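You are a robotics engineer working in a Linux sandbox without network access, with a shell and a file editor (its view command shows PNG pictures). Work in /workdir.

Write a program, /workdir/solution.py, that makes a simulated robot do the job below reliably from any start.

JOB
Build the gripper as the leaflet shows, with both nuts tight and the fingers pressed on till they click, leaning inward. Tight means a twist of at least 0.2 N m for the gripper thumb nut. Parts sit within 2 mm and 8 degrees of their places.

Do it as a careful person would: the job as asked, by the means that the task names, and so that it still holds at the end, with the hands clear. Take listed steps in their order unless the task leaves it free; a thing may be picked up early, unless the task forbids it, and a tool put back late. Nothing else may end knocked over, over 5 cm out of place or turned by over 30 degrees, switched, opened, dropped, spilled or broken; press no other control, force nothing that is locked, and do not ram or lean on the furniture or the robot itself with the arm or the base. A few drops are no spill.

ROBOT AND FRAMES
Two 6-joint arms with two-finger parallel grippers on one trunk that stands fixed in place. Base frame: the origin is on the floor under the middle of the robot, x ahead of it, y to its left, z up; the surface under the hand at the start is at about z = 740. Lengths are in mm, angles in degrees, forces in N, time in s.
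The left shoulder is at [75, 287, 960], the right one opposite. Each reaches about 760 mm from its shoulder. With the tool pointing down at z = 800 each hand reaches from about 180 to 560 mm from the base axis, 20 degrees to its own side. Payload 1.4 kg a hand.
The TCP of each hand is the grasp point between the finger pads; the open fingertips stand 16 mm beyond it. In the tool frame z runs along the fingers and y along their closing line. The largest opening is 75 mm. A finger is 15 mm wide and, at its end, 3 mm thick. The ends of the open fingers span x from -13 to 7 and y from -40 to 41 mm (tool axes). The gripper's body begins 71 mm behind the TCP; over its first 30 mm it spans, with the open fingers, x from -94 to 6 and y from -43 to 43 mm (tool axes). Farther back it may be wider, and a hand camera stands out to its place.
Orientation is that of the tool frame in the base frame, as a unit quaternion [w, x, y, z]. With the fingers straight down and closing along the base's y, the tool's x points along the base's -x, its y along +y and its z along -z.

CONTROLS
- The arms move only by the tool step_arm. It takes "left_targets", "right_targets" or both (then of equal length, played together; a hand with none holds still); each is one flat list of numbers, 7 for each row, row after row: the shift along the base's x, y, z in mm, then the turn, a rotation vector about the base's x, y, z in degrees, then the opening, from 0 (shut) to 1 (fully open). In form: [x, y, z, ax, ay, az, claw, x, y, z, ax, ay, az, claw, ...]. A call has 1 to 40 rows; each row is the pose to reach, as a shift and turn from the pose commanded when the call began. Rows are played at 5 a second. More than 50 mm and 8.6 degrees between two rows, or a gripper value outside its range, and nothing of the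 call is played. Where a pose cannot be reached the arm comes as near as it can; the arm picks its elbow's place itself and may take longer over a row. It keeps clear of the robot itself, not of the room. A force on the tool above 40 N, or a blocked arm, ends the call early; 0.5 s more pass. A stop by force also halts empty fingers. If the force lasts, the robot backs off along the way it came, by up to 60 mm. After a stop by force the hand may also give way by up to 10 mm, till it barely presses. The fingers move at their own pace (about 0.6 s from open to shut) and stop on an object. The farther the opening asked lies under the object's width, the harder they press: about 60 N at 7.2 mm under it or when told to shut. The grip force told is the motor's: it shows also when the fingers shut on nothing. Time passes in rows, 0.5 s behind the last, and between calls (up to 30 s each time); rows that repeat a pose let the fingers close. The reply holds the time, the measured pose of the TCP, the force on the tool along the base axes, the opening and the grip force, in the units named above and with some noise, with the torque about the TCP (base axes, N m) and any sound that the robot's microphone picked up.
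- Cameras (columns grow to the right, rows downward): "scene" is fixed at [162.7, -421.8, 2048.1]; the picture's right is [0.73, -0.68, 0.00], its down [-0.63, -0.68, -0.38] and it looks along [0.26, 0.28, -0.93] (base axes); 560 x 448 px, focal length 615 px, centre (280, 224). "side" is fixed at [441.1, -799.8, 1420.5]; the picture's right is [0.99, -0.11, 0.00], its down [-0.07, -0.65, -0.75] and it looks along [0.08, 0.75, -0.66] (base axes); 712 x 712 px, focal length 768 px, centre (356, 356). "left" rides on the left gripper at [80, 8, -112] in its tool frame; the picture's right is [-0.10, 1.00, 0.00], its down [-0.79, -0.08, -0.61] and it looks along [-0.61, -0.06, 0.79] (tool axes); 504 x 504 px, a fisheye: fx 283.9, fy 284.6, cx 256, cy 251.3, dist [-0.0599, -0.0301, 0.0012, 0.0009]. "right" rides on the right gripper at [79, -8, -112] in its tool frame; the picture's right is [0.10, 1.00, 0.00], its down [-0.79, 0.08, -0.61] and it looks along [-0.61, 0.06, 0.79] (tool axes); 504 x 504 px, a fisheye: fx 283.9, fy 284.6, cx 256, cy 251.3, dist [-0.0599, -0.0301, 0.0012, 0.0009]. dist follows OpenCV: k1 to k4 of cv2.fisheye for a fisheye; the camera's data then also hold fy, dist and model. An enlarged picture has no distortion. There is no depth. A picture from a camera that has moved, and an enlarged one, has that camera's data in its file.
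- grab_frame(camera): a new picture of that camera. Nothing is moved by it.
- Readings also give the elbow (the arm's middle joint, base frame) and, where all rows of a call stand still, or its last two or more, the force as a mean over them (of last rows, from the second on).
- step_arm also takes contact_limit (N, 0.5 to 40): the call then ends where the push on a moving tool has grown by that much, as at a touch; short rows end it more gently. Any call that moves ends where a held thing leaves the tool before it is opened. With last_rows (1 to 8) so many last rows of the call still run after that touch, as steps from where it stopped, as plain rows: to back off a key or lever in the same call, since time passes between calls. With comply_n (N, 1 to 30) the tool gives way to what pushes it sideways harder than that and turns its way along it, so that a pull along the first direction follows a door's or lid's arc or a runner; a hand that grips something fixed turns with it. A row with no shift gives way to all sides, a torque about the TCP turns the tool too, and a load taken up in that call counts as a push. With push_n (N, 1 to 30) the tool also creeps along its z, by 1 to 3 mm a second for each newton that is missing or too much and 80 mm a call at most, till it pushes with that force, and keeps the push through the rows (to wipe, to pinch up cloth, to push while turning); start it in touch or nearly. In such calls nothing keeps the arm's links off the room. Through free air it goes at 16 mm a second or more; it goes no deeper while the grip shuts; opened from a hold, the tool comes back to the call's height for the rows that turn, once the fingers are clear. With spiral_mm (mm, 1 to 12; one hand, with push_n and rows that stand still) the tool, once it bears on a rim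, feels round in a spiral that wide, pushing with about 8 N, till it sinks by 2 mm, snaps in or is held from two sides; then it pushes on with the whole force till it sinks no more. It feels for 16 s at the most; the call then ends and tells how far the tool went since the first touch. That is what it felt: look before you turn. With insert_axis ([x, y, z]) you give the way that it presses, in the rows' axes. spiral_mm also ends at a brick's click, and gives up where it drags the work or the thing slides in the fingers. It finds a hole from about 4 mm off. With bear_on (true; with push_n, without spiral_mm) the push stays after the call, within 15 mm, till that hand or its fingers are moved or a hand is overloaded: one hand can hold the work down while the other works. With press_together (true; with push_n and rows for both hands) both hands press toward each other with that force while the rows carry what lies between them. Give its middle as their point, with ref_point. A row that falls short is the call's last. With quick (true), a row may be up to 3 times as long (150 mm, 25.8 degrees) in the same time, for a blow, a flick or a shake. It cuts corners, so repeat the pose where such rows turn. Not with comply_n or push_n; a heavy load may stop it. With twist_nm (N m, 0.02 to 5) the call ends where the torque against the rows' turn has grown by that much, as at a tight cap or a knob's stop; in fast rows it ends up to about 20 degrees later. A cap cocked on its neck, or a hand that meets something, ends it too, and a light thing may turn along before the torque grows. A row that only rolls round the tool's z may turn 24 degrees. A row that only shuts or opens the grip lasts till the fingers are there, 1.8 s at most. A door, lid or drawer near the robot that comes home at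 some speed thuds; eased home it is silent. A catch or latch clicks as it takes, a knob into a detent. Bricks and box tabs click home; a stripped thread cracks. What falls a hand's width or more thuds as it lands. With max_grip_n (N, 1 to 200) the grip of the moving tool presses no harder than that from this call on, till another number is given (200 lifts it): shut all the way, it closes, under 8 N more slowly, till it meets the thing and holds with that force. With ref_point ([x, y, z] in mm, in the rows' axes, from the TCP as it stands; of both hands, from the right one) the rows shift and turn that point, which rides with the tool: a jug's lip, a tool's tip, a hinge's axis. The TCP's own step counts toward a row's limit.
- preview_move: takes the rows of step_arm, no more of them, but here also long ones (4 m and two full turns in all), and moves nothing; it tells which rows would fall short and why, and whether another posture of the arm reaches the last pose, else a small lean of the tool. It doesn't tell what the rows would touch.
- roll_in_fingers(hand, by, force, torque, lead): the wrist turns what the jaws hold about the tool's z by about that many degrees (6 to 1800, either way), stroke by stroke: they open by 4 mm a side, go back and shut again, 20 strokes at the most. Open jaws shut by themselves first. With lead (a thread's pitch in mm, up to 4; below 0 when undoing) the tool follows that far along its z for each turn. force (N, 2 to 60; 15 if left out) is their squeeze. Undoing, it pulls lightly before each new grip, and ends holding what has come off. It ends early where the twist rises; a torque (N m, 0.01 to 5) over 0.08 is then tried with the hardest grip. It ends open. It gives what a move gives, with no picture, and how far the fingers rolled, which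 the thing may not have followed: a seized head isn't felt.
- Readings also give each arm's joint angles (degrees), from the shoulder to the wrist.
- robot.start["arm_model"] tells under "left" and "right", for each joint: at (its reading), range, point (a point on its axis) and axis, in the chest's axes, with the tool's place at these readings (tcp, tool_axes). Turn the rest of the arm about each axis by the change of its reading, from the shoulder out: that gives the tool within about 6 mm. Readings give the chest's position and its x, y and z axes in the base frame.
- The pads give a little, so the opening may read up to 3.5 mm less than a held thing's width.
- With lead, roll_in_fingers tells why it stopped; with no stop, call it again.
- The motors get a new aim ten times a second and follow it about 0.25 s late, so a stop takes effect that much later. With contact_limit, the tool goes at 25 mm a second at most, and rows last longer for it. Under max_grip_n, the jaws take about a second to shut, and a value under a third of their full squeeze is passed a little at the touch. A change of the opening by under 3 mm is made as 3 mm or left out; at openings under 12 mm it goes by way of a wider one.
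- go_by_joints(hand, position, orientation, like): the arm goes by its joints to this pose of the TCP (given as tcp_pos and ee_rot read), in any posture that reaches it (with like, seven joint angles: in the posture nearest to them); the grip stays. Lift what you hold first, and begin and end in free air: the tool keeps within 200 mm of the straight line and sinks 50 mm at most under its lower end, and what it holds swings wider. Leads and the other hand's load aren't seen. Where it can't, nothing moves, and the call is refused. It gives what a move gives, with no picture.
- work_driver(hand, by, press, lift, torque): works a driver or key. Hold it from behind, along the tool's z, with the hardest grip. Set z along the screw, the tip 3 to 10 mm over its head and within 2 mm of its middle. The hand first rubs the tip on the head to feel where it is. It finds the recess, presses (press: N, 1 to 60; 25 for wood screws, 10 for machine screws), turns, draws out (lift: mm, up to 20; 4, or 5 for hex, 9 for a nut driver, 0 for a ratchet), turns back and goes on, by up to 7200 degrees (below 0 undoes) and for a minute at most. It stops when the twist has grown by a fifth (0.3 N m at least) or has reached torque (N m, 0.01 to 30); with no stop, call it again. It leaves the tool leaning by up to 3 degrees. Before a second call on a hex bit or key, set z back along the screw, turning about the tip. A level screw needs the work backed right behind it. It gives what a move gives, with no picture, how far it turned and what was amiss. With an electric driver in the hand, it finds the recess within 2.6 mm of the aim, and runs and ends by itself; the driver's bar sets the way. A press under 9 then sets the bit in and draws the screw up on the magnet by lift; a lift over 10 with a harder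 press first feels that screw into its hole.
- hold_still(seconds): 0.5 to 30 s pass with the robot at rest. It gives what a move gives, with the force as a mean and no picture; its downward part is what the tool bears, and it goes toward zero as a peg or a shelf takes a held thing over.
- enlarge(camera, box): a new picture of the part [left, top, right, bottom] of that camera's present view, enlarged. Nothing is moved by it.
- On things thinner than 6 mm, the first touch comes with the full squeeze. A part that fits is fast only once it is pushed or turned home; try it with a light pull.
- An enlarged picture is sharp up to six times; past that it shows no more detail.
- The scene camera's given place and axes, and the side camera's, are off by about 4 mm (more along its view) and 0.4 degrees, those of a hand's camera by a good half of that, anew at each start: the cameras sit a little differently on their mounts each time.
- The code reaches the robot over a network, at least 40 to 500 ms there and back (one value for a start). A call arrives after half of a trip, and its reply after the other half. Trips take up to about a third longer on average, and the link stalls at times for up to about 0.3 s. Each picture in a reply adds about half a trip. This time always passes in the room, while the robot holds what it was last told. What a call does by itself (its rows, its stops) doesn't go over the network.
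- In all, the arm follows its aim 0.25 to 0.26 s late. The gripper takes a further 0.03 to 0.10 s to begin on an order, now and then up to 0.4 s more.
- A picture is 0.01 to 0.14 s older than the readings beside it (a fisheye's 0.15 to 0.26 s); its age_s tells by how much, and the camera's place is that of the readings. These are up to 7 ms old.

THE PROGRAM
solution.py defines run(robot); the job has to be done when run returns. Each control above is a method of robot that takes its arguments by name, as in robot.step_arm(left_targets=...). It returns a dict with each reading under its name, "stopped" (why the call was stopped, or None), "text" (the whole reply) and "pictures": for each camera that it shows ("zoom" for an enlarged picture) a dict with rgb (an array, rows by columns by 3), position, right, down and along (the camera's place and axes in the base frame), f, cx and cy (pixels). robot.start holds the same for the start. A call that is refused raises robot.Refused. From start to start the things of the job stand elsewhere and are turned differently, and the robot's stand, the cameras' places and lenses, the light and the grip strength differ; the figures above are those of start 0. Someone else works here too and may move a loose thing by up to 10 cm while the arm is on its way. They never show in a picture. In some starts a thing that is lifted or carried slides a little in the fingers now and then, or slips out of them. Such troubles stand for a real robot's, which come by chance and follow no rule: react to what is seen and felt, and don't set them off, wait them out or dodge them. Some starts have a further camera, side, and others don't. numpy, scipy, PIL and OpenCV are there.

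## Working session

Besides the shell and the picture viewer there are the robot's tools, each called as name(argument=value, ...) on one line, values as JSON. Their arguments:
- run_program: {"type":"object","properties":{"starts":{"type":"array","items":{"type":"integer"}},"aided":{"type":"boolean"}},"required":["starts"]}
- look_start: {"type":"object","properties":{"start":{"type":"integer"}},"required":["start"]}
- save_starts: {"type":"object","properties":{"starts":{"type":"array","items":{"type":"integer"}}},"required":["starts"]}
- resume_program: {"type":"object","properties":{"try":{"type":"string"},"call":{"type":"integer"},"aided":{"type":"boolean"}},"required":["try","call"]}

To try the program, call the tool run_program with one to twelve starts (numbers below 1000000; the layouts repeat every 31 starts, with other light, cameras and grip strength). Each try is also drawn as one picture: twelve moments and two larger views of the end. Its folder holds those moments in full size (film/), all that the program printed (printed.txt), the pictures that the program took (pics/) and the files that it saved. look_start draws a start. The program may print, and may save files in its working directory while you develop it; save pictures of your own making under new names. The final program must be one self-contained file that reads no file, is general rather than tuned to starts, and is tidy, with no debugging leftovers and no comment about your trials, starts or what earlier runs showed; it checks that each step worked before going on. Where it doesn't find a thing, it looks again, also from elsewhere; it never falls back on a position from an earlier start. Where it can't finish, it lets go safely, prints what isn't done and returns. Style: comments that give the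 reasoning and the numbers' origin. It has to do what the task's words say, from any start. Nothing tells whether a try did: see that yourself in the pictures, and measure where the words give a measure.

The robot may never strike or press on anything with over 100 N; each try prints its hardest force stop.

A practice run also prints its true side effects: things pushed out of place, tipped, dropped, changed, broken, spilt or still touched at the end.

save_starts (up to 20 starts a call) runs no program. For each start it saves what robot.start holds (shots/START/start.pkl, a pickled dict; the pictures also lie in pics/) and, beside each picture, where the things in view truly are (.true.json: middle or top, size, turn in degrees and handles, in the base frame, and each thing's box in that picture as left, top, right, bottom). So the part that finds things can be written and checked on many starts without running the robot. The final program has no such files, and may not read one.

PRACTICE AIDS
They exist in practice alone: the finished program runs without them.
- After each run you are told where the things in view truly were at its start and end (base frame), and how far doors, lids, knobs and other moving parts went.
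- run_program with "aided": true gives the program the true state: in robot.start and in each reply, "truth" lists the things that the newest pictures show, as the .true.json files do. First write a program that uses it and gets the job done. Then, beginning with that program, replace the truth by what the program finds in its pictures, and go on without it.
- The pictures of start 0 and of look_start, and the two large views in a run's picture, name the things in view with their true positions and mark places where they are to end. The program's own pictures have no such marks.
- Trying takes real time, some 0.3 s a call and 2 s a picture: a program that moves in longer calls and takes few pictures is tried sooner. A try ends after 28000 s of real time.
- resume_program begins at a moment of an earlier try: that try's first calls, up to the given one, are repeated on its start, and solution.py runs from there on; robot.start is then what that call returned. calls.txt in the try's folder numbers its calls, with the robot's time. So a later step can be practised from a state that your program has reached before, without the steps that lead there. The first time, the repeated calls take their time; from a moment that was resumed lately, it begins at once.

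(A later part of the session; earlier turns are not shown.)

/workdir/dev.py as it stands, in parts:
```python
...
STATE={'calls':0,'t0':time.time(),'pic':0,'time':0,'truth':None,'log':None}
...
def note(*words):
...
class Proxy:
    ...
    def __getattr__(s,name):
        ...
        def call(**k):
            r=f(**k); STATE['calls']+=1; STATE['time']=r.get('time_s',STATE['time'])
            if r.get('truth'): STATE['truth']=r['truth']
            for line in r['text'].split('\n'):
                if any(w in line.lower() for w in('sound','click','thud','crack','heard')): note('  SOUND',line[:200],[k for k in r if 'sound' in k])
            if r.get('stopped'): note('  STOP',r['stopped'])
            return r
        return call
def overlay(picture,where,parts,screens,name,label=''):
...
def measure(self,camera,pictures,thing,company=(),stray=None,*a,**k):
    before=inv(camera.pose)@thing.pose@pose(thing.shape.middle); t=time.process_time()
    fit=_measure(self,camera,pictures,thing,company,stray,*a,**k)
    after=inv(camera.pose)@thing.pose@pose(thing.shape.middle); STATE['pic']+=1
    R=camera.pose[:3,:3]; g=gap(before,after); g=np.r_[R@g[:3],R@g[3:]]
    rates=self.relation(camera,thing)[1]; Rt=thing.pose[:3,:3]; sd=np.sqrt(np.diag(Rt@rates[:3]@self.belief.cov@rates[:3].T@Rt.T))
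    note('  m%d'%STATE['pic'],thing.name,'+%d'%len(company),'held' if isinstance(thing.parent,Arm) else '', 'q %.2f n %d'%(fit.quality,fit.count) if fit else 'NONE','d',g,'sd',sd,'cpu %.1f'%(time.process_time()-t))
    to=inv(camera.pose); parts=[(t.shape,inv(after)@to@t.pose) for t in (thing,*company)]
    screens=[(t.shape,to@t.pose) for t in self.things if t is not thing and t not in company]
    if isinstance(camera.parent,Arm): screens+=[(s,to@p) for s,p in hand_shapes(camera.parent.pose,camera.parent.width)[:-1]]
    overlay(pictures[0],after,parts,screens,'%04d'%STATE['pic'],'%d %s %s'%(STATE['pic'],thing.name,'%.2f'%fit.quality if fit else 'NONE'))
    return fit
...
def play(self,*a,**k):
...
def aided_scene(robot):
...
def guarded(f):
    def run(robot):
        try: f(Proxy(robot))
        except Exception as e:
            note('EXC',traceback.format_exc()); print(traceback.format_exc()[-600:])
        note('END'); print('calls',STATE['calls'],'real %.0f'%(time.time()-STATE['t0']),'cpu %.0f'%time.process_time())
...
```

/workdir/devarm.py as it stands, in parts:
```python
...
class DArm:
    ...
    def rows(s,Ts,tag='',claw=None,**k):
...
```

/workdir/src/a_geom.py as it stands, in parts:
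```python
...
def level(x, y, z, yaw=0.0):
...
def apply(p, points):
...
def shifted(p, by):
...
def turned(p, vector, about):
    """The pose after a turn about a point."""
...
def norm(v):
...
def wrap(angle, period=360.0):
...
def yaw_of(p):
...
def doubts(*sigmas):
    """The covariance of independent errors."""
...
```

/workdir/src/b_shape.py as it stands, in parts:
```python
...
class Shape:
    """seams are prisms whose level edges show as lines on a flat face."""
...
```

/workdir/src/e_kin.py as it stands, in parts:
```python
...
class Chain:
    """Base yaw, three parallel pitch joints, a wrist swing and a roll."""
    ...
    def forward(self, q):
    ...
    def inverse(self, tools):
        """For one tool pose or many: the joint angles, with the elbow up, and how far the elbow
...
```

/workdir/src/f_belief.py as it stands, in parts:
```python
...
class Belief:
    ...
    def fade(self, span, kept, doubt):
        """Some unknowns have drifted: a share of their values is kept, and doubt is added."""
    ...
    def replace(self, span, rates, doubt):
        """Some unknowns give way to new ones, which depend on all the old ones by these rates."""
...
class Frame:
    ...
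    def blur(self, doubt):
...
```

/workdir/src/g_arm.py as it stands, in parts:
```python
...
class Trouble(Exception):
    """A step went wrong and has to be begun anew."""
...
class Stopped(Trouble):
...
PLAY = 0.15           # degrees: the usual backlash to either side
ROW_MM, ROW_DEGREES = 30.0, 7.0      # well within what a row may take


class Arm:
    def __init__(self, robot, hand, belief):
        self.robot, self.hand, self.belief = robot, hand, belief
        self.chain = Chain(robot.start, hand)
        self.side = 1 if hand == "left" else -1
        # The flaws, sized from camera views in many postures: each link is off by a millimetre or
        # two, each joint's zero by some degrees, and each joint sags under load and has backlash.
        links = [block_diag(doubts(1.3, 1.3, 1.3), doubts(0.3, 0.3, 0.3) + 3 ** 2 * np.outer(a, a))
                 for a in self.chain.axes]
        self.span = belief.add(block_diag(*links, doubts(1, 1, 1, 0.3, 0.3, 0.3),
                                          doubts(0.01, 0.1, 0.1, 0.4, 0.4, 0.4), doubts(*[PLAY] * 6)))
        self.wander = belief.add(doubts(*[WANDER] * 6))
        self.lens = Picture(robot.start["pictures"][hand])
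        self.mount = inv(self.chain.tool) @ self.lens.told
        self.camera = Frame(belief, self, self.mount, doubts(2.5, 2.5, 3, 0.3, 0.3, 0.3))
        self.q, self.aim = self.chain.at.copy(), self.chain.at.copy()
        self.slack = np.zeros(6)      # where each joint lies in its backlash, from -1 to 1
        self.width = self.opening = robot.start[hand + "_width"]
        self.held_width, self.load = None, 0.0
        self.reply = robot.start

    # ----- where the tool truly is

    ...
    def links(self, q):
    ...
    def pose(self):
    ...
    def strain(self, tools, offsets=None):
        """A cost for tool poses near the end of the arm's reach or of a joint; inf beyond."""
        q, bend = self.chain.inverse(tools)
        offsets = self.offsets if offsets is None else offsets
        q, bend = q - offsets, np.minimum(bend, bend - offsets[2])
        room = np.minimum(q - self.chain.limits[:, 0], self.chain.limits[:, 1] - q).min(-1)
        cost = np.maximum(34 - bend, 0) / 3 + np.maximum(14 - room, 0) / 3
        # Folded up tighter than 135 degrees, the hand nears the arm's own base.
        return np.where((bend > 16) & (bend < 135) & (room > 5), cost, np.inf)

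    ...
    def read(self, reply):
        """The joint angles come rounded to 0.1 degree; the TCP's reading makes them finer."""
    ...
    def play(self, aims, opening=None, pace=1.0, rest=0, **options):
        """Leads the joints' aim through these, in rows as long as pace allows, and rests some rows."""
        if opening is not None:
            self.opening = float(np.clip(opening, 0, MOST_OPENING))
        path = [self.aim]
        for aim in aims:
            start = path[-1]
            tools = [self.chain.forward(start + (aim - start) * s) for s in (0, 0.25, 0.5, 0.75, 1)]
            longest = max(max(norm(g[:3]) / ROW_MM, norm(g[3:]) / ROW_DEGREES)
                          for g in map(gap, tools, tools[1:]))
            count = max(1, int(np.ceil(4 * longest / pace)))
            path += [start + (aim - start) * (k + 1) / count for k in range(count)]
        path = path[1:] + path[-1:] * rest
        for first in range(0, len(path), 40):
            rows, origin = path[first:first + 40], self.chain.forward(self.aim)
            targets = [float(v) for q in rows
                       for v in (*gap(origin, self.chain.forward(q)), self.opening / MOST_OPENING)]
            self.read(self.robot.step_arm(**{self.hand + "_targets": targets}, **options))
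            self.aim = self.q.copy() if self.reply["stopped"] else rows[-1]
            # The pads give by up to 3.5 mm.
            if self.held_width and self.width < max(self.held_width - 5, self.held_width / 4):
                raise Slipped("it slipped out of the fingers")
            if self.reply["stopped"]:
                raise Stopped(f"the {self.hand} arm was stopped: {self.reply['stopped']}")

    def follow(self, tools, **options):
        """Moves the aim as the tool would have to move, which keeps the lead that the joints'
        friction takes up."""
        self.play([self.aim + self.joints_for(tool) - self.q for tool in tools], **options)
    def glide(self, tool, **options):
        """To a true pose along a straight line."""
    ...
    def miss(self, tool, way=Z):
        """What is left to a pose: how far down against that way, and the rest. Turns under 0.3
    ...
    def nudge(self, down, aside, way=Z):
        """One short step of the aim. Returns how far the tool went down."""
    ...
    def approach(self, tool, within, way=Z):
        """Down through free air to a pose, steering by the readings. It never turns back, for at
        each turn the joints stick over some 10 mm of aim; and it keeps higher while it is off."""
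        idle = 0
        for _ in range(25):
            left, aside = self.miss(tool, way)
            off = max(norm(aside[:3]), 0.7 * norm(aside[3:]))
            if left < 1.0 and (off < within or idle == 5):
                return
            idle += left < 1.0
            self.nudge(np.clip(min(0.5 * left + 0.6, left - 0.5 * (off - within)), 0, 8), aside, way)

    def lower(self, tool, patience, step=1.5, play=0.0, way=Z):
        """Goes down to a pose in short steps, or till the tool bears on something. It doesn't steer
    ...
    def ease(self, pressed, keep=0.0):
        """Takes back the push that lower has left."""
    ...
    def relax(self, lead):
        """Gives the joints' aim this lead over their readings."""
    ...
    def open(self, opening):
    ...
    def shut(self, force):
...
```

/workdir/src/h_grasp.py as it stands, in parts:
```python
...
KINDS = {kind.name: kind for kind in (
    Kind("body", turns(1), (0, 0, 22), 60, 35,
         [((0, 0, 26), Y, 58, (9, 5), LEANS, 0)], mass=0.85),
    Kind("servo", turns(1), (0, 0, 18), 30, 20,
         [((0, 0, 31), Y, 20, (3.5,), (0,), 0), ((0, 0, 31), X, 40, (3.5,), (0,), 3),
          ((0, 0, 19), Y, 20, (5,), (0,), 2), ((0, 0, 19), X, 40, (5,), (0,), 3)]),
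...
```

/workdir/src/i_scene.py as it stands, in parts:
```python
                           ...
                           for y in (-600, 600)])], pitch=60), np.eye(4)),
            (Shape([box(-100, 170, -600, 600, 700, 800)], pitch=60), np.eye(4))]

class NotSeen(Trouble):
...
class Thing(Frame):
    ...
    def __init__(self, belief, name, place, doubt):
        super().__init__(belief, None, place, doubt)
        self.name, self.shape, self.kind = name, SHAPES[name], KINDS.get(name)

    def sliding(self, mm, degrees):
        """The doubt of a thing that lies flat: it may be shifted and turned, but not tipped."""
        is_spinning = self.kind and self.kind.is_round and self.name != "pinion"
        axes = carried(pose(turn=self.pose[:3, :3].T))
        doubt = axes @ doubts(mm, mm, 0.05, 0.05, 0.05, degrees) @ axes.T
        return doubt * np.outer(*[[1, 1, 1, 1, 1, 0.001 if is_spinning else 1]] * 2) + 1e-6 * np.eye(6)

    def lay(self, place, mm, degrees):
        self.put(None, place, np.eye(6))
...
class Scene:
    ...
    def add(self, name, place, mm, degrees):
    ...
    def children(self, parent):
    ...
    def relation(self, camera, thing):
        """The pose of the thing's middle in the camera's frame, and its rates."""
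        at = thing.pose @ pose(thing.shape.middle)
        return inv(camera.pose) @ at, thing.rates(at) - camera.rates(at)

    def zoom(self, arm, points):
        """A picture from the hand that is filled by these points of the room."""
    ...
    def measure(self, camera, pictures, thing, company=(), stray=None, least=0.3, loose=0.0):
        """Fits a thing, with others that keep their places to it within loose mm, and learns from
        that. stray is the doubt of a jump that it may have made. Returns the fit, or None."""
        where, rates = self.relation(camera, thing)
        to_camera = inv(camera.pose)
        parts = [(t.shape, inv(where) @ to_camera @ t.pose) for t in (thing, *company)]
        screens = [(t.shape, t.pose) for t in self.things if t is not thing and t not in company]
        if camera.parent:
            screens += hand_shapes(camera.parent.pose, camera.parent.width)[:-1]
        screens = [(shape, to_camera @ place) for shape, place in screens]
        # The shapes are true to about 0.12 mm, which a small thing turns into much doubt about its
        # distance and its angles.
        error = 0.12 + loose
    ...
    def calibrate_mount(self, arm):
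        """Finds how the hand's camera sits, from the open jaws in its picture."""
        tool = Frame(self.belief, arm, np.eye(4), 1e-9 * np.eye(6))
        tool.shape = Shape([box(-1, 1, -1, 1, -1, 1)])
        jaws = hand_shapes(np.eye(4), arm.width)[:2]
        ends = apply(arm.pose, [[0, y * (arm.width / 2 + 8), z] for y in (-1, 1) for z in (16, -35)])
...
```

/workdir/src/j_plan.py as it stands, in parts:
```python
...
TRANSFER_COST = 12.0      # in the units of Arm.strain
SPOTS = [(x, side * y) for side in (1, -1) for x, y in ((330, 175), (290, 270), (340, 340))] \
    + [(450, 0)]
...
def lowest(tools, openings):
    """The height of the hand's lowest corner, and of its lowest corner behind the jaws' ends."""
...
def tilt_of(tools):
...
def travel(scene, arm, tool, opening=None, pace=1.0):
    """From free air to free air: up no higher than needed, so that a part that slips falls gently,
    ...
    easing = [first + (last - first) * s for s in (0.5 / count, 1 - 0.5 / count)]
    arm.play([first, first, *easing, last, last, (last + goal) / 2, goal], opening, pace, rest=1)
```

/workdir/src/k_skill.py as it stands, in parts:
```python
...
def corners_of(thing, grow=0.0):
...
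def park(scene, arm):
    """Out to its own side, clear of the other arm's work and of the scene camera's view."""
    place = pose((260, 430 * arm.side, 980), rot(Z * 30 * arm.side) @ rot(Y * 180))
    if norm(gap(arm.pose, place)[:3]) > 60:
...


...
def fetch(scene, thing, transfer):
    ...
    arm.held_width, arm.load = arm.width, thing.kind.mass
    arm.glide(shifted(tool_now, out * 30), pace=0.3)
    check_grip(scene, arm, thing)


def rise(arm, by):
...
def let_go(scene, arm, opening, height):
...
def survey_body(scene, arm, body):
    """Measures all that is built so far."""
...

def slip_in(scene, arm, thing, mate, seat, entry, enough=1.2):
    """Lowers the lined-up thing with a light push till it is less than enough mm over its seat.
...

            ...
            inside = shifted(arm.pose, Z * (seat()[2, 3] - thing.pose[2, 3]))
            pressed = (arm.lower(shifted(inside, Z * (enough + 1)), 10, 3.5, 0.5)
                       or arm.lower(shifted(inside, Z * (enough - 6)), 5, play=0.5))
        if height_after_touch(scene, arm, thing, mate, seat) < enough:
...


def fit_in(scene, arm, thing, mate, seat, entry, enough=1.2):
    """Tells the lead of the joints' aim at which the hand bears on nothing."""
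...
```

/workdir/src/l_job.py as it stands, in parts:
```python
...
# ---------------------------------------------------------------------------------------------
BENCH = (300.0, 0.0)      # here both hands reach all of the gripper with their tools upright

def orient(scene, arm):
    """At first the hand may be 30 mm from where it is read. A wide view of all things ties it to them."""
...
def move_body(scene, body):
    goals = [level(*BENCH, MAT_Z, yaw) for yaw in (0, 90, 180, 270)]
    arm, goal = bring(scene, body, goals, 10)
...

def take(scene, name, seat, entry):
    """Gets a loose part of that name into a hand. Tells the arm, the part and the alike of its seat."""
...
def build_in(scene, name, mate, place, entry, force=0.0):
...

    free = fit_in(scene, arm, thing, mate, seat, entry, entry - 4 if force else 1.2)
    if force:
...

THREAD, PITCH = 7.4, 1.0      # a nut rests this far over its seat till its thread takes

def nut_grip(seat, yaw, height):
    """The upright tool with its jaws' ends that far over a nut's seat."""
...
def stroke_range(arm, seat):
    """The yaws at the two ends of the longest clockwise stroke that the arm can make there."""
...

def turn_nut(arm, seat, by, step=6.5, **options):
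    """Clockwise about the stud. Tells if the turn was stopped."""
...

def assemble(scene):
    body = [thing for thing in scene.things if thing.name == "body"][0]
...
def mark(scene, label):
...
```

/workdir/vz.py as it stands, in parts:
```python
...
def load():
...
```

```bash
cd /workdir; python - <<'P'
s=open('dev.py').read()
s=s.replace('''            for line in r['text'].split('\\n'):
                if any(w in line.lower() for w in('sound','click','thud','crack','heard')): note('  SOUND',line[:200],[k for k in r if 'sound' in k])
''','''            if name in('step_arm','hold_still'):
                for line in r['text'].split('\\n'):
                    if not line.startswith(('left_','right_','chest','time_s','stopped','left joints allow','right joints allow')) and line.strip(): note('  TEXT',line[:260])
''')
open('dev.py','w').write(s)
P
cat > solution.py <<'P'
import sys; sys.path.insert(0,'/workdir')
from dev import *
@guarded
def run(robot):
    sc=Scene(robot)
    for arm in sc.arms: park(sc,arm)
    arm=sc.arms[1]
    rng=np.random.default_rng(1); out=[]
    def pv(tool):
        q=arm.chain.inverse(tool)[0]; o=arm.chain.forward(arm.aim)
        hi=arm.chain.inverse(shifted(tool,Z*130))[0]
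        qs=[arm.aim+(hi-arm.aim)*s for s in np.linspace(0,1,7)[1:]]+[hi+(q-hi)*s for s in (0.5,1)]
        t=[float(v) for a in qs for v in (*gap(o,arm.chain.forward(a)),0.6)]
        return robot.preview_move(right_targets=t),q
    while len(out)<1200:
        tilt=rng.uniform(0,65)*(rng.random()<0.85); az=rng.uniform(0,360)
        tool=pose((rng.uniform(190,420),rng.uniform(-450,300),rng.uniform(750,880)),rot(rot(Z*az)@X*tilt)@rot(Z*rng.uniform(0,360))@rot(Y*180))
        if np.isfinite(arm.strain(tool)) and np.isfinite(arm.strain(shifted(tool,Z*130))) and lowest(tool,45)[1]>745:
            r,q=pv(tool); out.append((tool,q,r['text']))
    pickle.dump(out,open('probe.pkl','wb'))
    travel(sc,arm,level(300,0,830,140)@pose(turn=rot(Y*180)))
    arm.glide(level(230,0,800,140)@pose(turn=rot(Y*180))); note(list(arm.reply))
    arm.play([arm.aim],rest=2)
    arm.follow([shifted(arm.pose,X*20)])
    arm.follow([shifted(arm.pose,X*20)])
P
```

```text
(no output)
```

run_program(starts=[5], aided=true)

```text
start 5: the program ran to its end; ended at 112 s after 1206 calls; force stops 0; side effects: none; picture: runs/022_start5/film.png
truly, at the start (base frame, mm): gripper body middle [552.0, 4.0, 784.0], turned -121.0 degrees; servo motor middle [545.0, 180.0, 770.0], turned -90.0 degrees; guide frame middle [618.0, 245.0, 752.0], turned -90.0 degrees; brass pinion middle [545.0, 243.0, 749.0], turned -90.0 degrees; slotted cover middle [629.0, -239.0, 755.0], turned -89.0 degrees; brass spacer middle [545.0, 325.0, 750.0], turned -90.0 degrees; toothed slider middle [479.0, 266.0, 759.0], turned -90.0 degrees; rubber fingertip middle [555.0, -212.0, 757.0], turned 167.0 degrees; brass spacer middle [477.0, 325.0, 750.0], turned -90.0 degrees; toothed slider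 middle [479.0, 178.0, 759.0], turned -90.0 degrees; rubber fingertip middle [489.0, -208.0, 757.0], turned 160.0 degrees; gripper thumb nut middle [553.0, -314.0, 751.0], turned -89.0 degrees; gripper finger middle [548.0, -145.0, 754.0], turned -110.0 degrees; gripper thumb nut middle [504.0, -331.0, 751.0], turned -127.0 degrees; gripper finger middle [483.0, -172.0, 772.0], turned -89.0 degrees; gripper finger tray middle [557.0, -239.0, 746.0], turned -89.0 degrees
truly, at the end (base frame, mm): gripper body middle [552.0, 4.0, 784.0], turned -121.0 degrees; servo motor middle [545.0, 180.0, 770.0], turned -90.0 degrees; guide frame middle [618.0, 245.0, 752.0], turned -90.0 degrees; brass pinion middle [545.0, 243.0, 749.0], turned -90.0 degrees; slotted cover middle [629.0, -239.0, 755.0], turned -89.0 degrees; brass spacer middle [545.0, 325.0, 750.0], turned -90.0 degrees; toothed slider middle [479.0, 266.0, 759.0], turned -90.0 degrees; rubber fingertip middle [555.0, -212.0, 757.0], turned 167.0 degrees; brass spacer middle [477.0, 325.0, 750.0], turned -90.0 degrees; toothed slider middle [479.0, 178.0, 759.0], turned -90.0 degrees; rubber fingertip middle [489.0, -208.0, 757.0], turned 160.0 degrees; gripper thumb nut middle [553.0, -314.0, 751.0], turned -89.0 degrees; gripper finger middle [548.0, -145.0, 754.0], turned -110.0 degrees; gripper thumb nut middle [504.0, -331.0, 751.0], turned -127.0 degrees; gripper finger middle [483.0, -172.0, 772.0], turned -89.0 degrees; gripper drive tray middle [550.0, 245.0, 746.0], turned -90.0 degrees
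calls 1206 real 143 cpu 9
```

```bash
cd /workdir; tail -9 runs/022_start5/log.txt | cut -c1-330; cat > an10.py <<'P'
import pickle,sys,re,collections
sys.path.insert(0,'src')
from l_job import *
np.set_printoptions(precision=0,suppress=True,linewidth=200)
D=pickle.load(open('runs/022_start5/probe.pkl','rb'))
print(collections.Counter(re.sub(r'[-\d.]+','#',t.split(';')[0]) for _,_,t in D).most_common(8))
st=pickle.load(open('shots/5/start.pkl','rb')); ch=Chain(st,'right')
bad=np.array(['short' in t for _,_,t in D])
T=np.array([d[0] for d in D])
print('joint points in tool frame', [apply(inv(ch.tool),p) for p in ch.points[3:]])
# min x of hand corners below some height
def pts(tool,q):
    L=ch.links(q); return np.vstack([apply(tool,HAND_CORNERS)]+[l[:3,3] for l in L[3:6]])
P=np.array([pts(t,q) for t,q,_ in D])
best=[]
for x0 in range(150,260,5):
    for z0 in range(840,1000,10):
        d=np.maximum(P[:,:,0]-x0,P[:,:,2]-z0).min(1)
        best.append((((d<0)!=bad).sum(),x0,z0,((d>0)&bad).sum()))
print(sorted(best)[:5],bad.sum())
_,x0,z0,_=sorted(best)[0]
d=np.maximum(P[:,:,0]-x0,P[:,:,2]-z0).min(1)
for i in np.flatnonzero(bad&(d>8))[:25]: print(T[i,:3,3],'tilt',round(tilt_of(T[i])),D[i][1],'d',round(d[i]),'wrist',P[i,-3:].ravel(),D[i][2][28:130])
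P
python an10.py
```

```text
1 t3 r1      l at [261.62 432.39 978.73] moved [27.62 -63.31 6.33 -0.19 -0.58 29.72] aim+ [26.00 -65.70 7.60] lead [-1.62 -2.39 1.27] w 75.0 F [2.00 2.70 0.90] T [0.06 -0.03 0.00]
1202 t108 r140      r at [299.03 0.17 834.61] moved [11.93 430.27 -136.89 1.16 -0.35 139.55] aim+ [12.90 430.10 -141.50] lead [0.97 -0.17 -4.61] w 75.0 F [-0.20 -0.50 0.80] T [0.02 0.08 -0.03]
1203 t109 r141   TEXT right hand out of reach, approached as far as the arm can: row 5 (row 5: the arm would meet the robot's body; short by 13.0 mm and 0.0 degrees)
1203 t109 r141      r at [261.92 -1.38 809.98] moved [-37.11 -1.54 -24.64 -1.29 0.58 1.29] aim+ [-69.08 -0.41 -34.14] lead [-31.00 0.96 -14.12] w 75.0 F [0.70 1.50 0.80] T [-0.01 0.08 0.03]
1203 t109 r141 ['stopped', 'text', 'time_s', 'left_tcp_pos', 'left_ee_rot', 'left_wrist_force', 'left_wrist_torque', 'left_width', 'left_gripper_force', 'left_joint angles', 'left_elbow', 'right_tcp_pos', 'right_ee_rot', 'right_wrist_force', 'right_wrist_torque', 'right_width', 'right_gripper_force', 'right_joint angles', 'right
1204 t110 r142      r at [261.81 -1.40 810.01] moved [-0.10 -0.02 0.03 -0.03 0.02 0.01] aim+ [0.00 0.00 0.00] lead [-30.90 0.98 -14.15] w 75.0 F [0.30 1.20 -0.80] T [-0.02 0.06 0.04]
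1205 t111 r142      r at [278.49 1.40 813.10] moved [16.67 2.79 3.09 0.87 -0.46 -0.18] aim+ [19.53 2.17 -0.13] lead [-28.04 0.36 -17.38] w 75.0 F [-2.40 -4.00 0.70] T [0.06 0.02 -0.07]
1206 t112 r143      r at [298.91 4.52 811.43] moved [20.42 3.12 -1.67 0.12 -0.12 -0.06] aim+ [19.56 1.94 -0.31] lead [-28.90 -0.82 -16.01] w 75.0 F [-3.50 -5.20 0.50] T [0.10 -0.02 -0.10]
1206 t112 r143 END
[('every row is in reach', 1045), ("right hand would fall short: row # (row #: the arm would meet the robot's body", 101), ("right hand would fall short: row #, # (row #: the arm would meet the robot's body", 44), ('right hand would fall short: row #, #, # (row #: joint # at its end (# is at the shoulder)', 5), ('right hand would fall short: row #, # (row #: the arm would meet the other arm', 2), ('right hand would fall short: row #, #, # (row #: the arm would meet the other arm', 1), ('right hand would fall short: row # (row #: joint # at its end (# is at the shoulder)', 1), ("right hand would fall short: row #, # (row #: the arm can't take that pose from this posture", 1)]
joint points in tool frame [array([ -44.,   -1., -240.]), array([ -80.,  -17., -166.]), array([ -44.,    0., -131.])]
[(np.int64(61), 165, 850, np.int64(50)), (np.int64(62), 170, 850, np.int64(44)), (np.int64(65), 160, 850, np.int64(55)), (np.int64(66), 165, 860, np.int64(41)), (np.int64(66), 175, 850, np.int64(43))] 155
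[273.  31. 800.] tilt 0 [ 63.  39.  95.  46.  90. -74.] d 12 wrist [ 240.   61. 1040.  258.   96.  966.  240.   61.  930.]  row 8 (row 8: the arm would meet the robot's body; short by 4.0 mm and 0.0 degrees; no clear posture 
[ 222. -142.  818.] tilt 0 [ 55.   4. 141.  35.  90. -80.] d 12 wrist [ 190. -111. 1058.  212.  -79.  984.  190. -111.  948.]  row 8 (row 8: the arm would meet the robot's body; short by 22.0 mm and 0.0 degrees; no clear posture
[ 227. -103.  797.] tilt 5 [ 55.  15. 133.  27.  88. -42.] d 12 wrist [ 214.  -81. 1040.  241.  -43.  970.  219.  -72.  932.]  row 8 (row 8: the arm would meet the robot's body; short by 15.0 mm and 0.0 degrees; no clear posture
[ 225. -301.  816.] tilt 5 [ -8.  -1. 147.  33.  85.  11.] d 35 wrist [ 260. -328. 1056.  301. -334.  983.  263. -325.  947.]  row 8 (row 8: the arm would meet the robot's body; short by 30.0 mm and 0.0 degrees; no clear posture
[191.  24. 864.] tilt 23 [ 72.  13. 117.  43. 112. 111.] d 20 wrist [ 154.   -9. 1104.  169.   36. 1035.  171.   -2.  998.]  row 8 (row 8: the arm would meet the robot's body; short by 9.0 mm and 0.0 degrees; no clear posture 
[193. 148. 872.] tilt 37 [ 85.  30. 100.  19. 113. -41.] d 25 wrist [  95.   76. 1075.  101.  148. 1031.  113.  129.  983.]  row 8 (row 8: the arm would meet the robot's body; short by 16.0 mm and 0.0 degrees; no clear posture
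[192.  27. 850.] tilt 0 [  75.   21.  110.   49.   90. -106.] d 11 wrist [ 148.   27. 1091.  158.   65. 1017.  148.   27.  981.]  row 6, 7, 8 (row 6: joint 6 at its end (1 is at the shoulder); short by 39.0 mm and 117.0 degrees; an
[204. -22. 851.] tilt 5 [ 71.  15. 118.  42.  91. -67.] d 14 wrist [ 162.   -9. 1091.  177.   34. 1020.  166.   -1.  982.]  row 8 (row 8: the arm would meet the robot's body; short by 12.0 mm and 0.0 degrees; no clear posture
[244. 175. 798.] tilt 22 [ 73.  47.  82.  29.  89. -60.] d 10 wrist [ 191.  121. 1031.  210.  182.  976.  202.  159.  929.]  row 8 (row 8: the arm would meet the robot's body; short by 32.0 mm and 0.0 degrees; no clear posture
[ 192. -172.  851.] tilt 11 [ 35.   3. 134.  47.  80.  -0.] d 19 wrist [ 259. -159. 1085.  287. -140. 1008.  249. -159.  977.]  row 8 (row 8: the arm would meet the robot's body; short by 16.0 mm and 0.0 degrees; no clear posture
[ 197. -100.  856.] tilt 4 [ 55.  13. 120.  50.  91.   6.] d 23 wrist [ 232.  -53. 1093.  252.  -24. 1016.  229.  -59.  984.]  row 8 (row 8: the arm would meet the robot's body; short by 18.0 mm and 0.0 degrees; no clear posture
[207.  40. 842.] tilt 1 [ 73.  32.  96.  53.  89. -68.] d 17 wrist [ 176.   71. 1082.  187.  108. 1008.  175.   70.  973.]  row 8 (row 8: the arm would meet the robot's body; short by 12.0 mm and 0.0 degrees; no clear posture
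[195. -94. 795.] tilt 17 [ 52.  23. 124.  48.  99.  91.] d 12 wrist [ 248.  -56. 1031.  260.  -41.  950.  235.  -81.  926.]  row 8 (row 8: the arm would meet the robot's body; short by 31.0 mm and 0.0 degrees; no clear posture
[213. -67. 874.] tilt 37 [ 83.   3. 139.  24. 125. -53.] d 19 wrist [  88.  -70. 1065.   94.  -15. 1002.  111.  -49.  965.]  row 8 (row 8: the arm would meet the robot's body; short by 8.0 mm and 0.0 degrees; no clear posture 
[ 198. -174.  852.] tilt 0 [ 55.  -9. 143.  46.  90. -69.] d 13 wrist [ 173. -138. 1093.  195. -105. 1019.  173. -138.  983.]  row 8 (row 8: the arm would meet the robot's body; short by 23.0 mm and 0.0 degrees; no clear posture
[209. -77. 829.] tilt 0 [ 66.  11. 129.  40.  90. -79.] d 18 wrist [ 173.  -51. 1069.  189.  -15.  996.  173.  -51.  960.]  row 8 (row 8: the arm would meet the robot's body; short by 22.0 mm and 0.0 degrees; no clear posture
[ 207. -396.  833.] tilt 18 [-31. -10. 148.  47. 107. 106.] d 21 wrist [ 217. -393. 1079.  246. -410. 1002.  205. -397.  971.]  row 8 (row 8: the arm would meet the robot's body; short by 14.0 mm and 0.0 degrees; no clear posture
[ 197. -334.  809.] tilt 32 [  1.   7. 145.  47. 116.  78.] d 19 wrist [ 280. -298. 1036.  295. -297.  954.  248. -314.  936.]  row 8 (row 8: the arm would meet the robot's body; short by 50.0 mm and 0.0 degrees; no clear posture
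[ 210. -317.  815.] tilt 0 [ -3.  -3. 149.  34.  90. -10.] d 31 wrist [ 253. -311. 1055.  293. -314.  981.  253. -311.  946.]  row 8 (row 8: the arm would meet the robot's body; short by 41.0 mm and 0.0 degrees; no clear posture
[ 251. -189.  794.] tilt 8 [ 42.  13. 139.  37.  90. -94.] d 8 wrist [ 246. -135. 1032.  267. -116.  953.  234. -146.  924.]  row 8 (row 8: the arm would meet the robot's body; short by 9.0 mm and 0.0 degrees; no clear posture 
[ 204. -131.  793.] tilt 33 [ 41.  35. 114.  56.  68. -45.] d 28 wrist [323. -71. 998. 327. -68. 914. 280. -91. 901.]  row 8 (row 8: the arm would meet the robot's body; short by 36.0 mm and 0.0 degrees; no clear posture
[ 210. -162.  814.] tilt 5 [ 48.   4. 141.  34.  85. -49.] d 19 wrist [ 213. -132. 1057.  240. -102.  984.  212. -128.  948.]  row 8 (row 8: the arm would meet the robot's body; short by 24.0 mm and 0.0 degrees; no clear posture
[199.  10. 850.] tilt 29 [ 68.   8. 130.  15.  96.  10.] d 22 wrist [ 162.  -54. 1082.  188.   10. 1035.  185.   -9.  986.]  row 8 (row 8: the arm would meet the robot's body; short by 14.0 mm and 0.0 degrees; no clear posture
[ 202. -147.  825.] tilt 34 [ 32.  -3. 147.  34.  56. -79.] d 25 wrist [ 229. -196. 1062.  265. -174.  990.  223. -177.  958.]  row 8 (row 8: the arm would meet the robot's body; short by 37.0 mm and 0.0 degrees; no clear posture
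[191.  25. 830.] tilt 47 [ 55.  13. 136.  -2.  54. -29.] d 15 wrist [ 208.  -92. 1037.  250.  -32.  996.  222.  -35.  951.]  row 8 (row 8: the arm would meet the robot's body; short by 38.0 mm and 0.0 degrees; no clear posture
```

```bash
cd /workdir; cat > an10.py <<'P'
import pickle,sys,re,collections
sys.path.insert(0,'src')
from l_job import *
np.set_printoptions(precision=0,suppress=True,linewidth=200)
D=[d for d in pickle.load(open('runs/022_start5/probe.pkl','rb')) if 'short' not in d[2] or "robot's body" in d[2]]
st=pickle.load(open('shots/5/start.pkl','rb')); ch=Chain(st,'right')
bad=np.array(['short' in t for _,_,t in D]); T=np.array([d[0] for d in D])
short=np.array([float(re.search(r'short by ([\d.]+)',t).group(1)) if 'short' in t else 0 for _,_,t in D])
from scipy.optimize import minimize
# spheres in tool frame
def model(p,S):
    x0,z0=p[:2]; C=np.einsum('nij,kj->nki',T[:,:3,:3],S)+T[:,None,:3,3]
    dx,dz=C[...,0]-x0,C[...,2]-z0
    d=np.hypot(np.maximum(dx,0),np.maximum(dz,0))+np.minimum(np.maximum(dx,dz),0)
    return (d-p[2:]).min(1)
for S in ([[-44,0,-80],[0,0,0],[85,0,-120],[-44,0,-165]],[[-44,0,-80],[0,0,0],[85,0,-120],[-44,0,-165],[-44,0,-240]],[[-44,0,-80],[-20,0,-30],[-44,0,-165]]):
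    S=np.array(S,float)
    def loss(p):
        d=model(p,S); return np.log1p(np.exp(np.where(bad,d,-d)/4)).sum()+1e-3*(p[0]-170)**2
    r=minimize(loss,np.r_[170,850,[50]*len(S)],method='Powell'); d=model(r.x,S)
    print(r.x,r.fun,'missed',(bad&(d>0)).sum(),'worst',np.sort(d[bad])[-6:],'false',((~bad)&(d<0)).sum(),np.sort(d[~bad])[:5])
P
python an10.py
```

```text
[174. 857.  58.  28.  10.  23.] 101.43099723188654 missed 24 worst [ 8.  8.  9. 10. 13. 24.] false 19 [-16. -16. -13. -13. -12.]
[174. 857.  58.  28.  10.  23. -83.] 101.43102929716797 missed 24 worst [ 8.  8.  9. 10. 13. 24.] false 19 [-16. -16. -13. -13. -12.]
[247. 924. -24. -31.  -3.] 215.49027204840093 missed 35 worst [26. 27. 28. 29. 29. 45.] false 32 [-37. -29. -21. -15. -13.]
```

```bash
cd /workdir; python - <<'P'
s=open('src/g_arm.py').read()
s=s.replace('''ROW_MM, ROW_DEGREES = 30.0, 7.0      # well within what a row may take
''','''ROW_MM, ROW_DEGREES = 30.0, 7.0      # well within what a row may take
# The robot keeps its hands off its stand. As preview_move tells, that acts like a block that ends
# at this x and z, and like these balls round the hand: x, y, z in the tool frame, and radius.
STAND_X, STAND_Z = 174.0, 857.0
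HAND_BALLS = np.array([[-44, 0, -80, 58], [0, 0, 0, 28], [85, 0, -120, 10], [-44, 0, -165, 23]])
''')
s=s.replace('''        self.held_width, self.load = None, 0.0
        self.reply = robot.start
''','''        self.held_width, self.load = None, 0.0
        self.shyness = 20.0           # mm kept from the stand: the readings are off by that much
        self.reply = robot.start
''')
s=s.replace('''        """A cost for tool poses near the end of the arm's reach or of a joint; inf beyond."""''',
'''        """A cost for tool poses near the stand or the end of a joint or of the reach; inf beyond."""''')
s=s.replace('''        cost = np.maximum(34 - bend, 0) / 3 + np.maximum(14 - room, 0) / 3
        # Folded up tighter than 135 degrees, the hand nears the arm's own base.
        return np.where((bend > 16) & (bend < 135) & (room > 5), cost, np.inf)''','''        balls = tools[..., ::2, :3] @ HAND_BALLS[:, :3].T + tools[..., ::2, 3:] - [[STAND_X], [STAND_Z]]
        spare = (np.linalg.norm(np.maximum(balls, 0), axis=-2) - HAND_BALLS[:, 3]).min(-1) - self.shyness
        cost = (np.maximum(34 - bend, 0) + np.maximum(14 - room, 0) + np.maximum(20 - spare, 0)) / 3
        # Folded up tighter than 135 degrees, the hand nears the arm's own base.
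        return np.where((bend > 16) & (bend < 135) & (room > 5) & (spare > 0), cost, np.inf)''')
s=s.replace('''            self.aim = self.q.copy() if self.reply["stopped"] else rows[-1]
''','''            is_short = "out of reach" in self.reply["text"]
            self.aim = self.q.copy() if self.reply["stopped"] or is_short else rows[-1]
''')
s=s.replace('''                raise Stopped(f"the {self.hand} arm was stopped: {self.reply['stopped']}")
''','''                raise Stopped(f"the {self.hand} arm was stopped: {self.reply['stopped']}")
            if is_short:
                self.shyness += 10
                raise Trouble(f"the {self.hand} arm doesn't reach there")
''')
s=s.replace('''        idle = 0
        for _ in range(25):
            left, aside = self.miss(tool, way)
            off = max(norm(aside[:3]), 0.7 * norm(aside[3:]))
            if left < 1.0 and (off < within or idle == 5):
                return
            idle += left < 1.0
            self.nudge(np.clip(min(0.5 * left + 0.6, left - 0.5 * (off - within)), 0, 8), aside, way)
''','''        idle, pressed = 0, 0.0
        for _ in range(30):
            left, aside = self.miss(tool, way)
            off = max(norm(aside[:3]), 0.7 * norm(aside[3:]))
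            if left < 1.0 and (off < within or idle >= 5 and off < within + 1.5):
                return
            if pressed > 24 or idle > 12:
                break
            idle += left < 1.0
            down = np.clip(min(0.5 * left + 0.6, left - 0.5 * (off - within)), 0, 8)
            pressed = max(0.0, pressed + down - 2.5 * max(self.nudge(down, aside, way), 0))
        self.ease(pressed)
        raise Trouble(f"something is in the {self.hand} hand's way")
''')
s=s.replace('''            count = max(1, int(np.ceil(4 * longest / pace)))''','''            count = max(1, int(np.ceil(4 * longest / pace)))''')
s=s.replace('''        path = path[1:] + path[-1:] * rest
''','''        path = path[1:] + path[-1:] * rest
        if pace > 1:
            options["quick"] = True
''')
open('src/g_arm.py','w').write(s)

s=open('src/i_scene.py').read()
s=s.replace('''        self.name, self.shape, self.kind = name, SHAPES[name], KINDS.get(name)
''','''        self.name, self.shape, self.kind = name, SHAPES[name], KINDS.get(name)
        # Blur and shading shift its outline by some 0.2 mm, alike in picture after picture. So it
        # looks nearer or farther than it is by a share, which is an unknown too.
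        self.swell_doubt = doubts(0.2 / self.shape.half.mean())
        self.swell = belief.add(self.swell_doubt)

    def hand_over(self, *arguments):
        super().hand_over(*arguments)
        self.belief.fade(self.swell, 0.6, (1 - 0.6 ** 2) * self.swell_doubt)
''')
s=s.replace('''        """The pose of the thing's middle in the camera's frame, and its rates."""
        at = thing.pose @ pose(thing.shape.middle)
        return inv(camera.pose) @ at, thing.rates(at) - camera.rates(at)
''','''        """The pose in which the thing's middle seems to lie in the camera's frame, and its rates."""
        at = thing.pose @ pose(thing.shape.middle)
        where, rates = inv(camera.pose) @ at, thing.rates(at) - camera.rates(at)
        rates[:3, thing.swell] = (where[:3, 3] @ where[:3, :3])[:, None]
        return shifted(where, where[:3, 3] * self.belief.mean[thing.swell]), rates
''')
s=s.replace('''        to_camera = inv(camera.pose)
        parts = [(t.shape, inv(where) @ to_camera @ t.pose) for t in (thing, *company)]
''','''        to_middle = inv(thing.pose @ pose(thing.shape.middle))
        parts = [(t.shape, to_middle @ t.pose) for t in (thing, *company)]
''')
s=s.replace('''        screens = [(shape, to_camera @ place) for shape, place in screens]''','''        screens = [(shape, where @ to_middle @ place) for shape, place in screens]''')
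s=s.replace('''        tool.shape = Shape([box(-1, 1, -1, 1, -1, 1)])
''','''        tool.shape, tool.swell = Shape([box(-1, 1, -1, 1, -1, 1)]), self.belief.add(doubts(0.002))
''')
s=s.replace('''            (Shape([box(-100, 170, -600, 600, 700, 800)], pitch=60), np.eye(4))]''','''            (Shape([box(-100, STAND_X, -600, 600, 700, STAND_Z)], pitch=60), np.eye(4))]''')
open('src/i_scene.py','w').write(s)

s=open('src/j_plan.py').read()
s=s.replace('''    arm.play([first, first, *easing, last, last, (last + goal) / 2, goal], opening, pace, rest=1)''','''    # A heavy load hangs some 25 mm under the aim, so the aim keeps its lead.
    lead = (arm.aim - arm.q) * (arm.load > 0)
    arm.play(lead + [first, first, *easing, last, last, (last + goal) / 2, goal], opening, pace, rest=1)''')
s=s.replace('''((330, 175), (290, 270), (340, 340))''','''((340, 190), (310, 280), (345, 350))''')
open('src/j_plan.py','w').write(s)

s=open('src/k_skill.py').read()
s=s.replace('''    arm.glide(shifted(tool_now, out * 30), pace=0.3)
''','''    rise(arm, 30)
''')
s=s.replace('pose((260, 430 * arm.side, 980), rot(Z * 30 * arm.side)','pose((240, 480 * arm.side, 980), rot(Z * 45 * arm.side)')
s=s.replace('''            pressed = (arm.lower(shifted(inside, Z * (enough + 1)), 10, 3.5, 0.5)
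                       or arm.lower(shifted(inside, Z * (enough - 6)), 5, play=0.5))''','''            pressed = (arm.lower(shifted(inside, 2 * Z), 10, 3.5, 0.5)
                       or arm.lower(shifted(inside, -4 * Z), 5, play=0.5))''')
s=s.replace('enough=1.2','enough')
open('src/k_skill.py','w').write(s)

s=open('src/l_job.py').read()
s=s.replace('BENCH = (300.0, 0.0)','BENCH = (320.0, 0.0)').replace('for yaw in (0, 90, 180, 270)]','for yaw in (90, -90)]')
s=s.replace('entry - 4 if force else 1.2','entry - 4 if force else 4.5')
s=s.replace('THREAD, PITCH = 7.4, 1.0','THREAD, PITCH = 7.4, 1.25')
i=s.index('def turn_nut('); j=s.index('def assemble')
s=s[:i]+'''def turn_nut(arm, seat, by, pace=1.0, **options):
    """Clockwise about the stud. Tells how far the tool turned, and if the twist stopped it."""
    start, count = arm.pose, int(np.ceil(by / (0.9 * ROW_DEGREES * pace)))
    stopped = False
    try:
        arm.follow([shifted(turned(start, -Z * angle, seat[:3, 3]), -Z * PITCH * angle / 360)
                    for angle in np.linspace(0, by, count + 1)[1:]], pace=pace, **options)
    except Stopped:
        stopped = True
    return wrap(yaw_of(start) - yaw_of(arm.pose) - 130) + 130, stopped


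def regrip_nut(scene, arm, nut, seat, first):
    """Opens, swings back to the yaw first, and shuts on the nut again. Tells the nut's height."""
    def height():
        return nut.pose[2, 3] - seat()[2, 3]

    body = nut.parent
    arm.open(40)
    arm.glide(shifted(arm.pose, Z * 12))
    back = (first + 30 - (yaw_of(arm.pose) - 180)) % 360 - 30
    yaws = np.linspace(first - back, first, int(abs(back) / (1.8 * ROW_DEGREES)) + 2)[1:]
    arm.follow([nut_grip(seat(), yaw, height() + 16) for yaw in yaws], pace=2)
    nut.blur(doubts(0.01, 0.01, 0.5, 0.01, 0.01, 0.01))
    body.blur(body.sliding(1, 1))
    picture = scene.zoom(arm, corners_of(nut, 25))
    rest = [thing for thing in scene.children(body) if thing is not nut]
    if not (scene.measure(arm.camera, [picture], body, rest, body.sliding(3, 3), loose=0.1)
            and scene.measure(arm.camera, [picture], nut)):
        raise NotSeen("the nut isn't seen on its stud")
    arm.approach(nut_grip(seat(), first, height() + 5), 1.5)
    arm.shut(HARDEST_GRIP)
    note("NUT", gap(seat(), nut.pose)[:3], "body", body.pose[:2, 3], yaw_of(body.pose), arm.reply[arm.hand + "_gripper_force"])
    return height()


def tighten(arm, seat):
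    """Turns in short steps. Tells if the twist got well over the 0.2 N m that are asked for."""
    twists = []
    for _ in range(10):
        went = turn_nut(arm, seat, 3)[0]
        twists.append(arm.twist)
        note("more", went, arm.twist, arm.force)
    return sorted(twists)[-2] > 0.3


def screw_on(scene, body, side):
    def seat():
        return body.pose @ level(side * STUD_X, 0, 74.6)

    arm, nut, _ = take(scene, "nut", seat, 14)
    first, last = stroke_range(arm, seat())
    alike = min(nut.kind.alike, key=lambda alike: norm(gap(seat() @ alike @ inv(nut.local),
                                                           nut_grip(seat(), first - 8, 0))[3:]))
    free = fit_in(scene, arm, nut, body, lambda: shifted(seat() @ alike, Z * THREAD), 13.7 - THREAD, 2.5)
    total, is_snug = turn_nut(arm, seat(), first - last - 16)
    arm.relax(free)
    nut.hand_over(body, shifted(seat(), Z * (THREAD - 0.5)), np.zeros((6, 6)), doubts(0.1, 0.1, 1, 0.3, 0.3, 0.01))
    for _ in range(40):
        mark(scene, "stroke")
        height = regrip_nut(scene, arm, nut, seat, first)
        if is_snug and height < 2.5:
            free = arm.aim - arm.q
            is_tight = tighten(arm, seat())
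            arm.relax(free)
            if is_tight:
                let_go(scene, arm, 40, 35)
                survey_body(scene, arm, body)
                note("NUT END", "body", body.pose[:2, 3], yaw_of(body.pose))
                return nut
            is_snug = False
        else:
            went, is_snug = turn_nut(arm, seat(), first - last, 2, twist_nm=0.25)
            total += went
            is_snug |= total > 360 * (THREAD / PITCH + 1)
            note("stroke", is_snug, went, total, arm.twist, arm.force, gap(seat(), arm.pose)[:3])
    raise Trouble("the nut doesn't get tight")


'''+s[j:]
s=s.replace('''THREAD, PITCH = 7.4''','''HARDEST_GRIP = 200
THREAD, PITCH = 7.4''')
open('src/l_job.py','w').write(s)
s=open('dev.py').read()
s=s.replace('''    after=inv(camera.pose)@thing.pose@pose(thing.shape.middle); STATE['pic']+=1''','''    after=inv(camera.pose)@thing.pose@pose(thing.shape.middle); STATE['pic']+=1; seems=self.relation(camera,thing)[0]''')
s=s.replace("'sd',sd,'cpu","'sd',sd,'sw %.1f%%'%(100*self.belief.mean[thing.swell][0]),'cpu")
s=s.replace("overlay(pictures[0],after,parts,screens,","overlay(pictures[0],seems,parts,[(sh,seems@inv(after)@p) for sh,p in screens],")
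s=s.replace("print(traceback.format_exc()[-600:])","print(repr(e)[:200])")
open('dev.py','w').write(s)
P
cat > solution.py <<'P'
import sys; sys.path.insert(0,'/workdir')
from dev import *
@guarded
def run(robot):
    sc=aided_scene(robot)
    for arm in sc.arms: sc.calibrate_mount(arm)
    for arm in sc.arms: orient(sc,arm)
    assemble(sc)
    for arm in sc.arms: park(sc,arm)
P
python -c "import solution"; cat t4.py
```

```text
import sys; sys.path.insert(0,'src')
from j_plan import *
import pickle,json,time
from truth import *
np.set_printoptions(precision=0,suppress=True,linewidth=170)
class R: pass
SL=[('servo',[level(-10,0,16)],24),('spacer',[level(66,0,40)],48),('spacer',[level(-66,0,40)],48),('frame',[level(0,0,52)],37),('pinion',[level(0,0,58)],11),('slider',[level(26,0,58)],11),('slider',[level(-26,0,58,180)],11),('cover',[level(0,0,68.6)],20),('nut',[level(66,0,74.6)],14),('nut',[level(-66,0,74.6)],14),('finger',[level(26,0,76)],13),('finger',[level(-26,0,76,180)],13),('tip',[level(18,0,112)],21),('tip',[level(-18,0,112)],21)]
for s in map(int,sys.argv[1:]):
    r=R(); r.start=pickle.load(open('shots/%d/start.pkl'%s,'rb')); sc=Scene(r)
    fill(sc,all_truth(s)); body=[t for t in sc.things if t.name=='body'][0]; out=[]; t0=time.time()
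    def do(th,goals,rise):
        txt=th.name[:4]+':'
        for k in range(4):
            m=plan(sc,th,goals,rise)
            if m is None: txt+='NONE'; th.lay(goals[0],1,1); break
            tl=th.pose@m.alike@m.grasp
            txt+='%s%.0f(w%.0f t%.0f>%.0f)'%(m.arm.hand[0],m.cost,m.width,tilt_of(tl),tilt_of(m.place@m.grasp))
            p=m.place
            if m.goal is None:
                rest=max(th.kind.rests,key=lambda r:((r@th.kind.alike)[:,2,:3]@p[2,:3]).max()); ups=(rest@th.kind.alike)[:,2,:3]; up=ups[(ups@p[2,:3]).argmax()]
                fix=Rotation.align_vectors([Z],[p[:3,:3]@up])[0].as_matrix(); p=pose(p[:3,3],fix@p[:3,:3]); p[2,3]+=740-apply(p,th.shape.corners)[:,2].min()
            th.lay(p,1,1)
            if m.goal is not None: break
        out.append(txt)
    do(body,[level(345,0,740,y) for y in(0,90,180,270)],10); out.append('yaw %.0f'%yaw_of(body.pose))
    for name,goals,rise in SL:
        th=[t for t in sc.things if t.name==name and t.parent is None][0]
        do(th,[body.pose@g@a for g in goals for a in th.kind.alike if a[2,2]>0],rise); th.put(body,inv(body.pose)@th.pose,np.eye(6))
    print(s,'%.0fs'%(time.time()-t0),' '.join(out))
```

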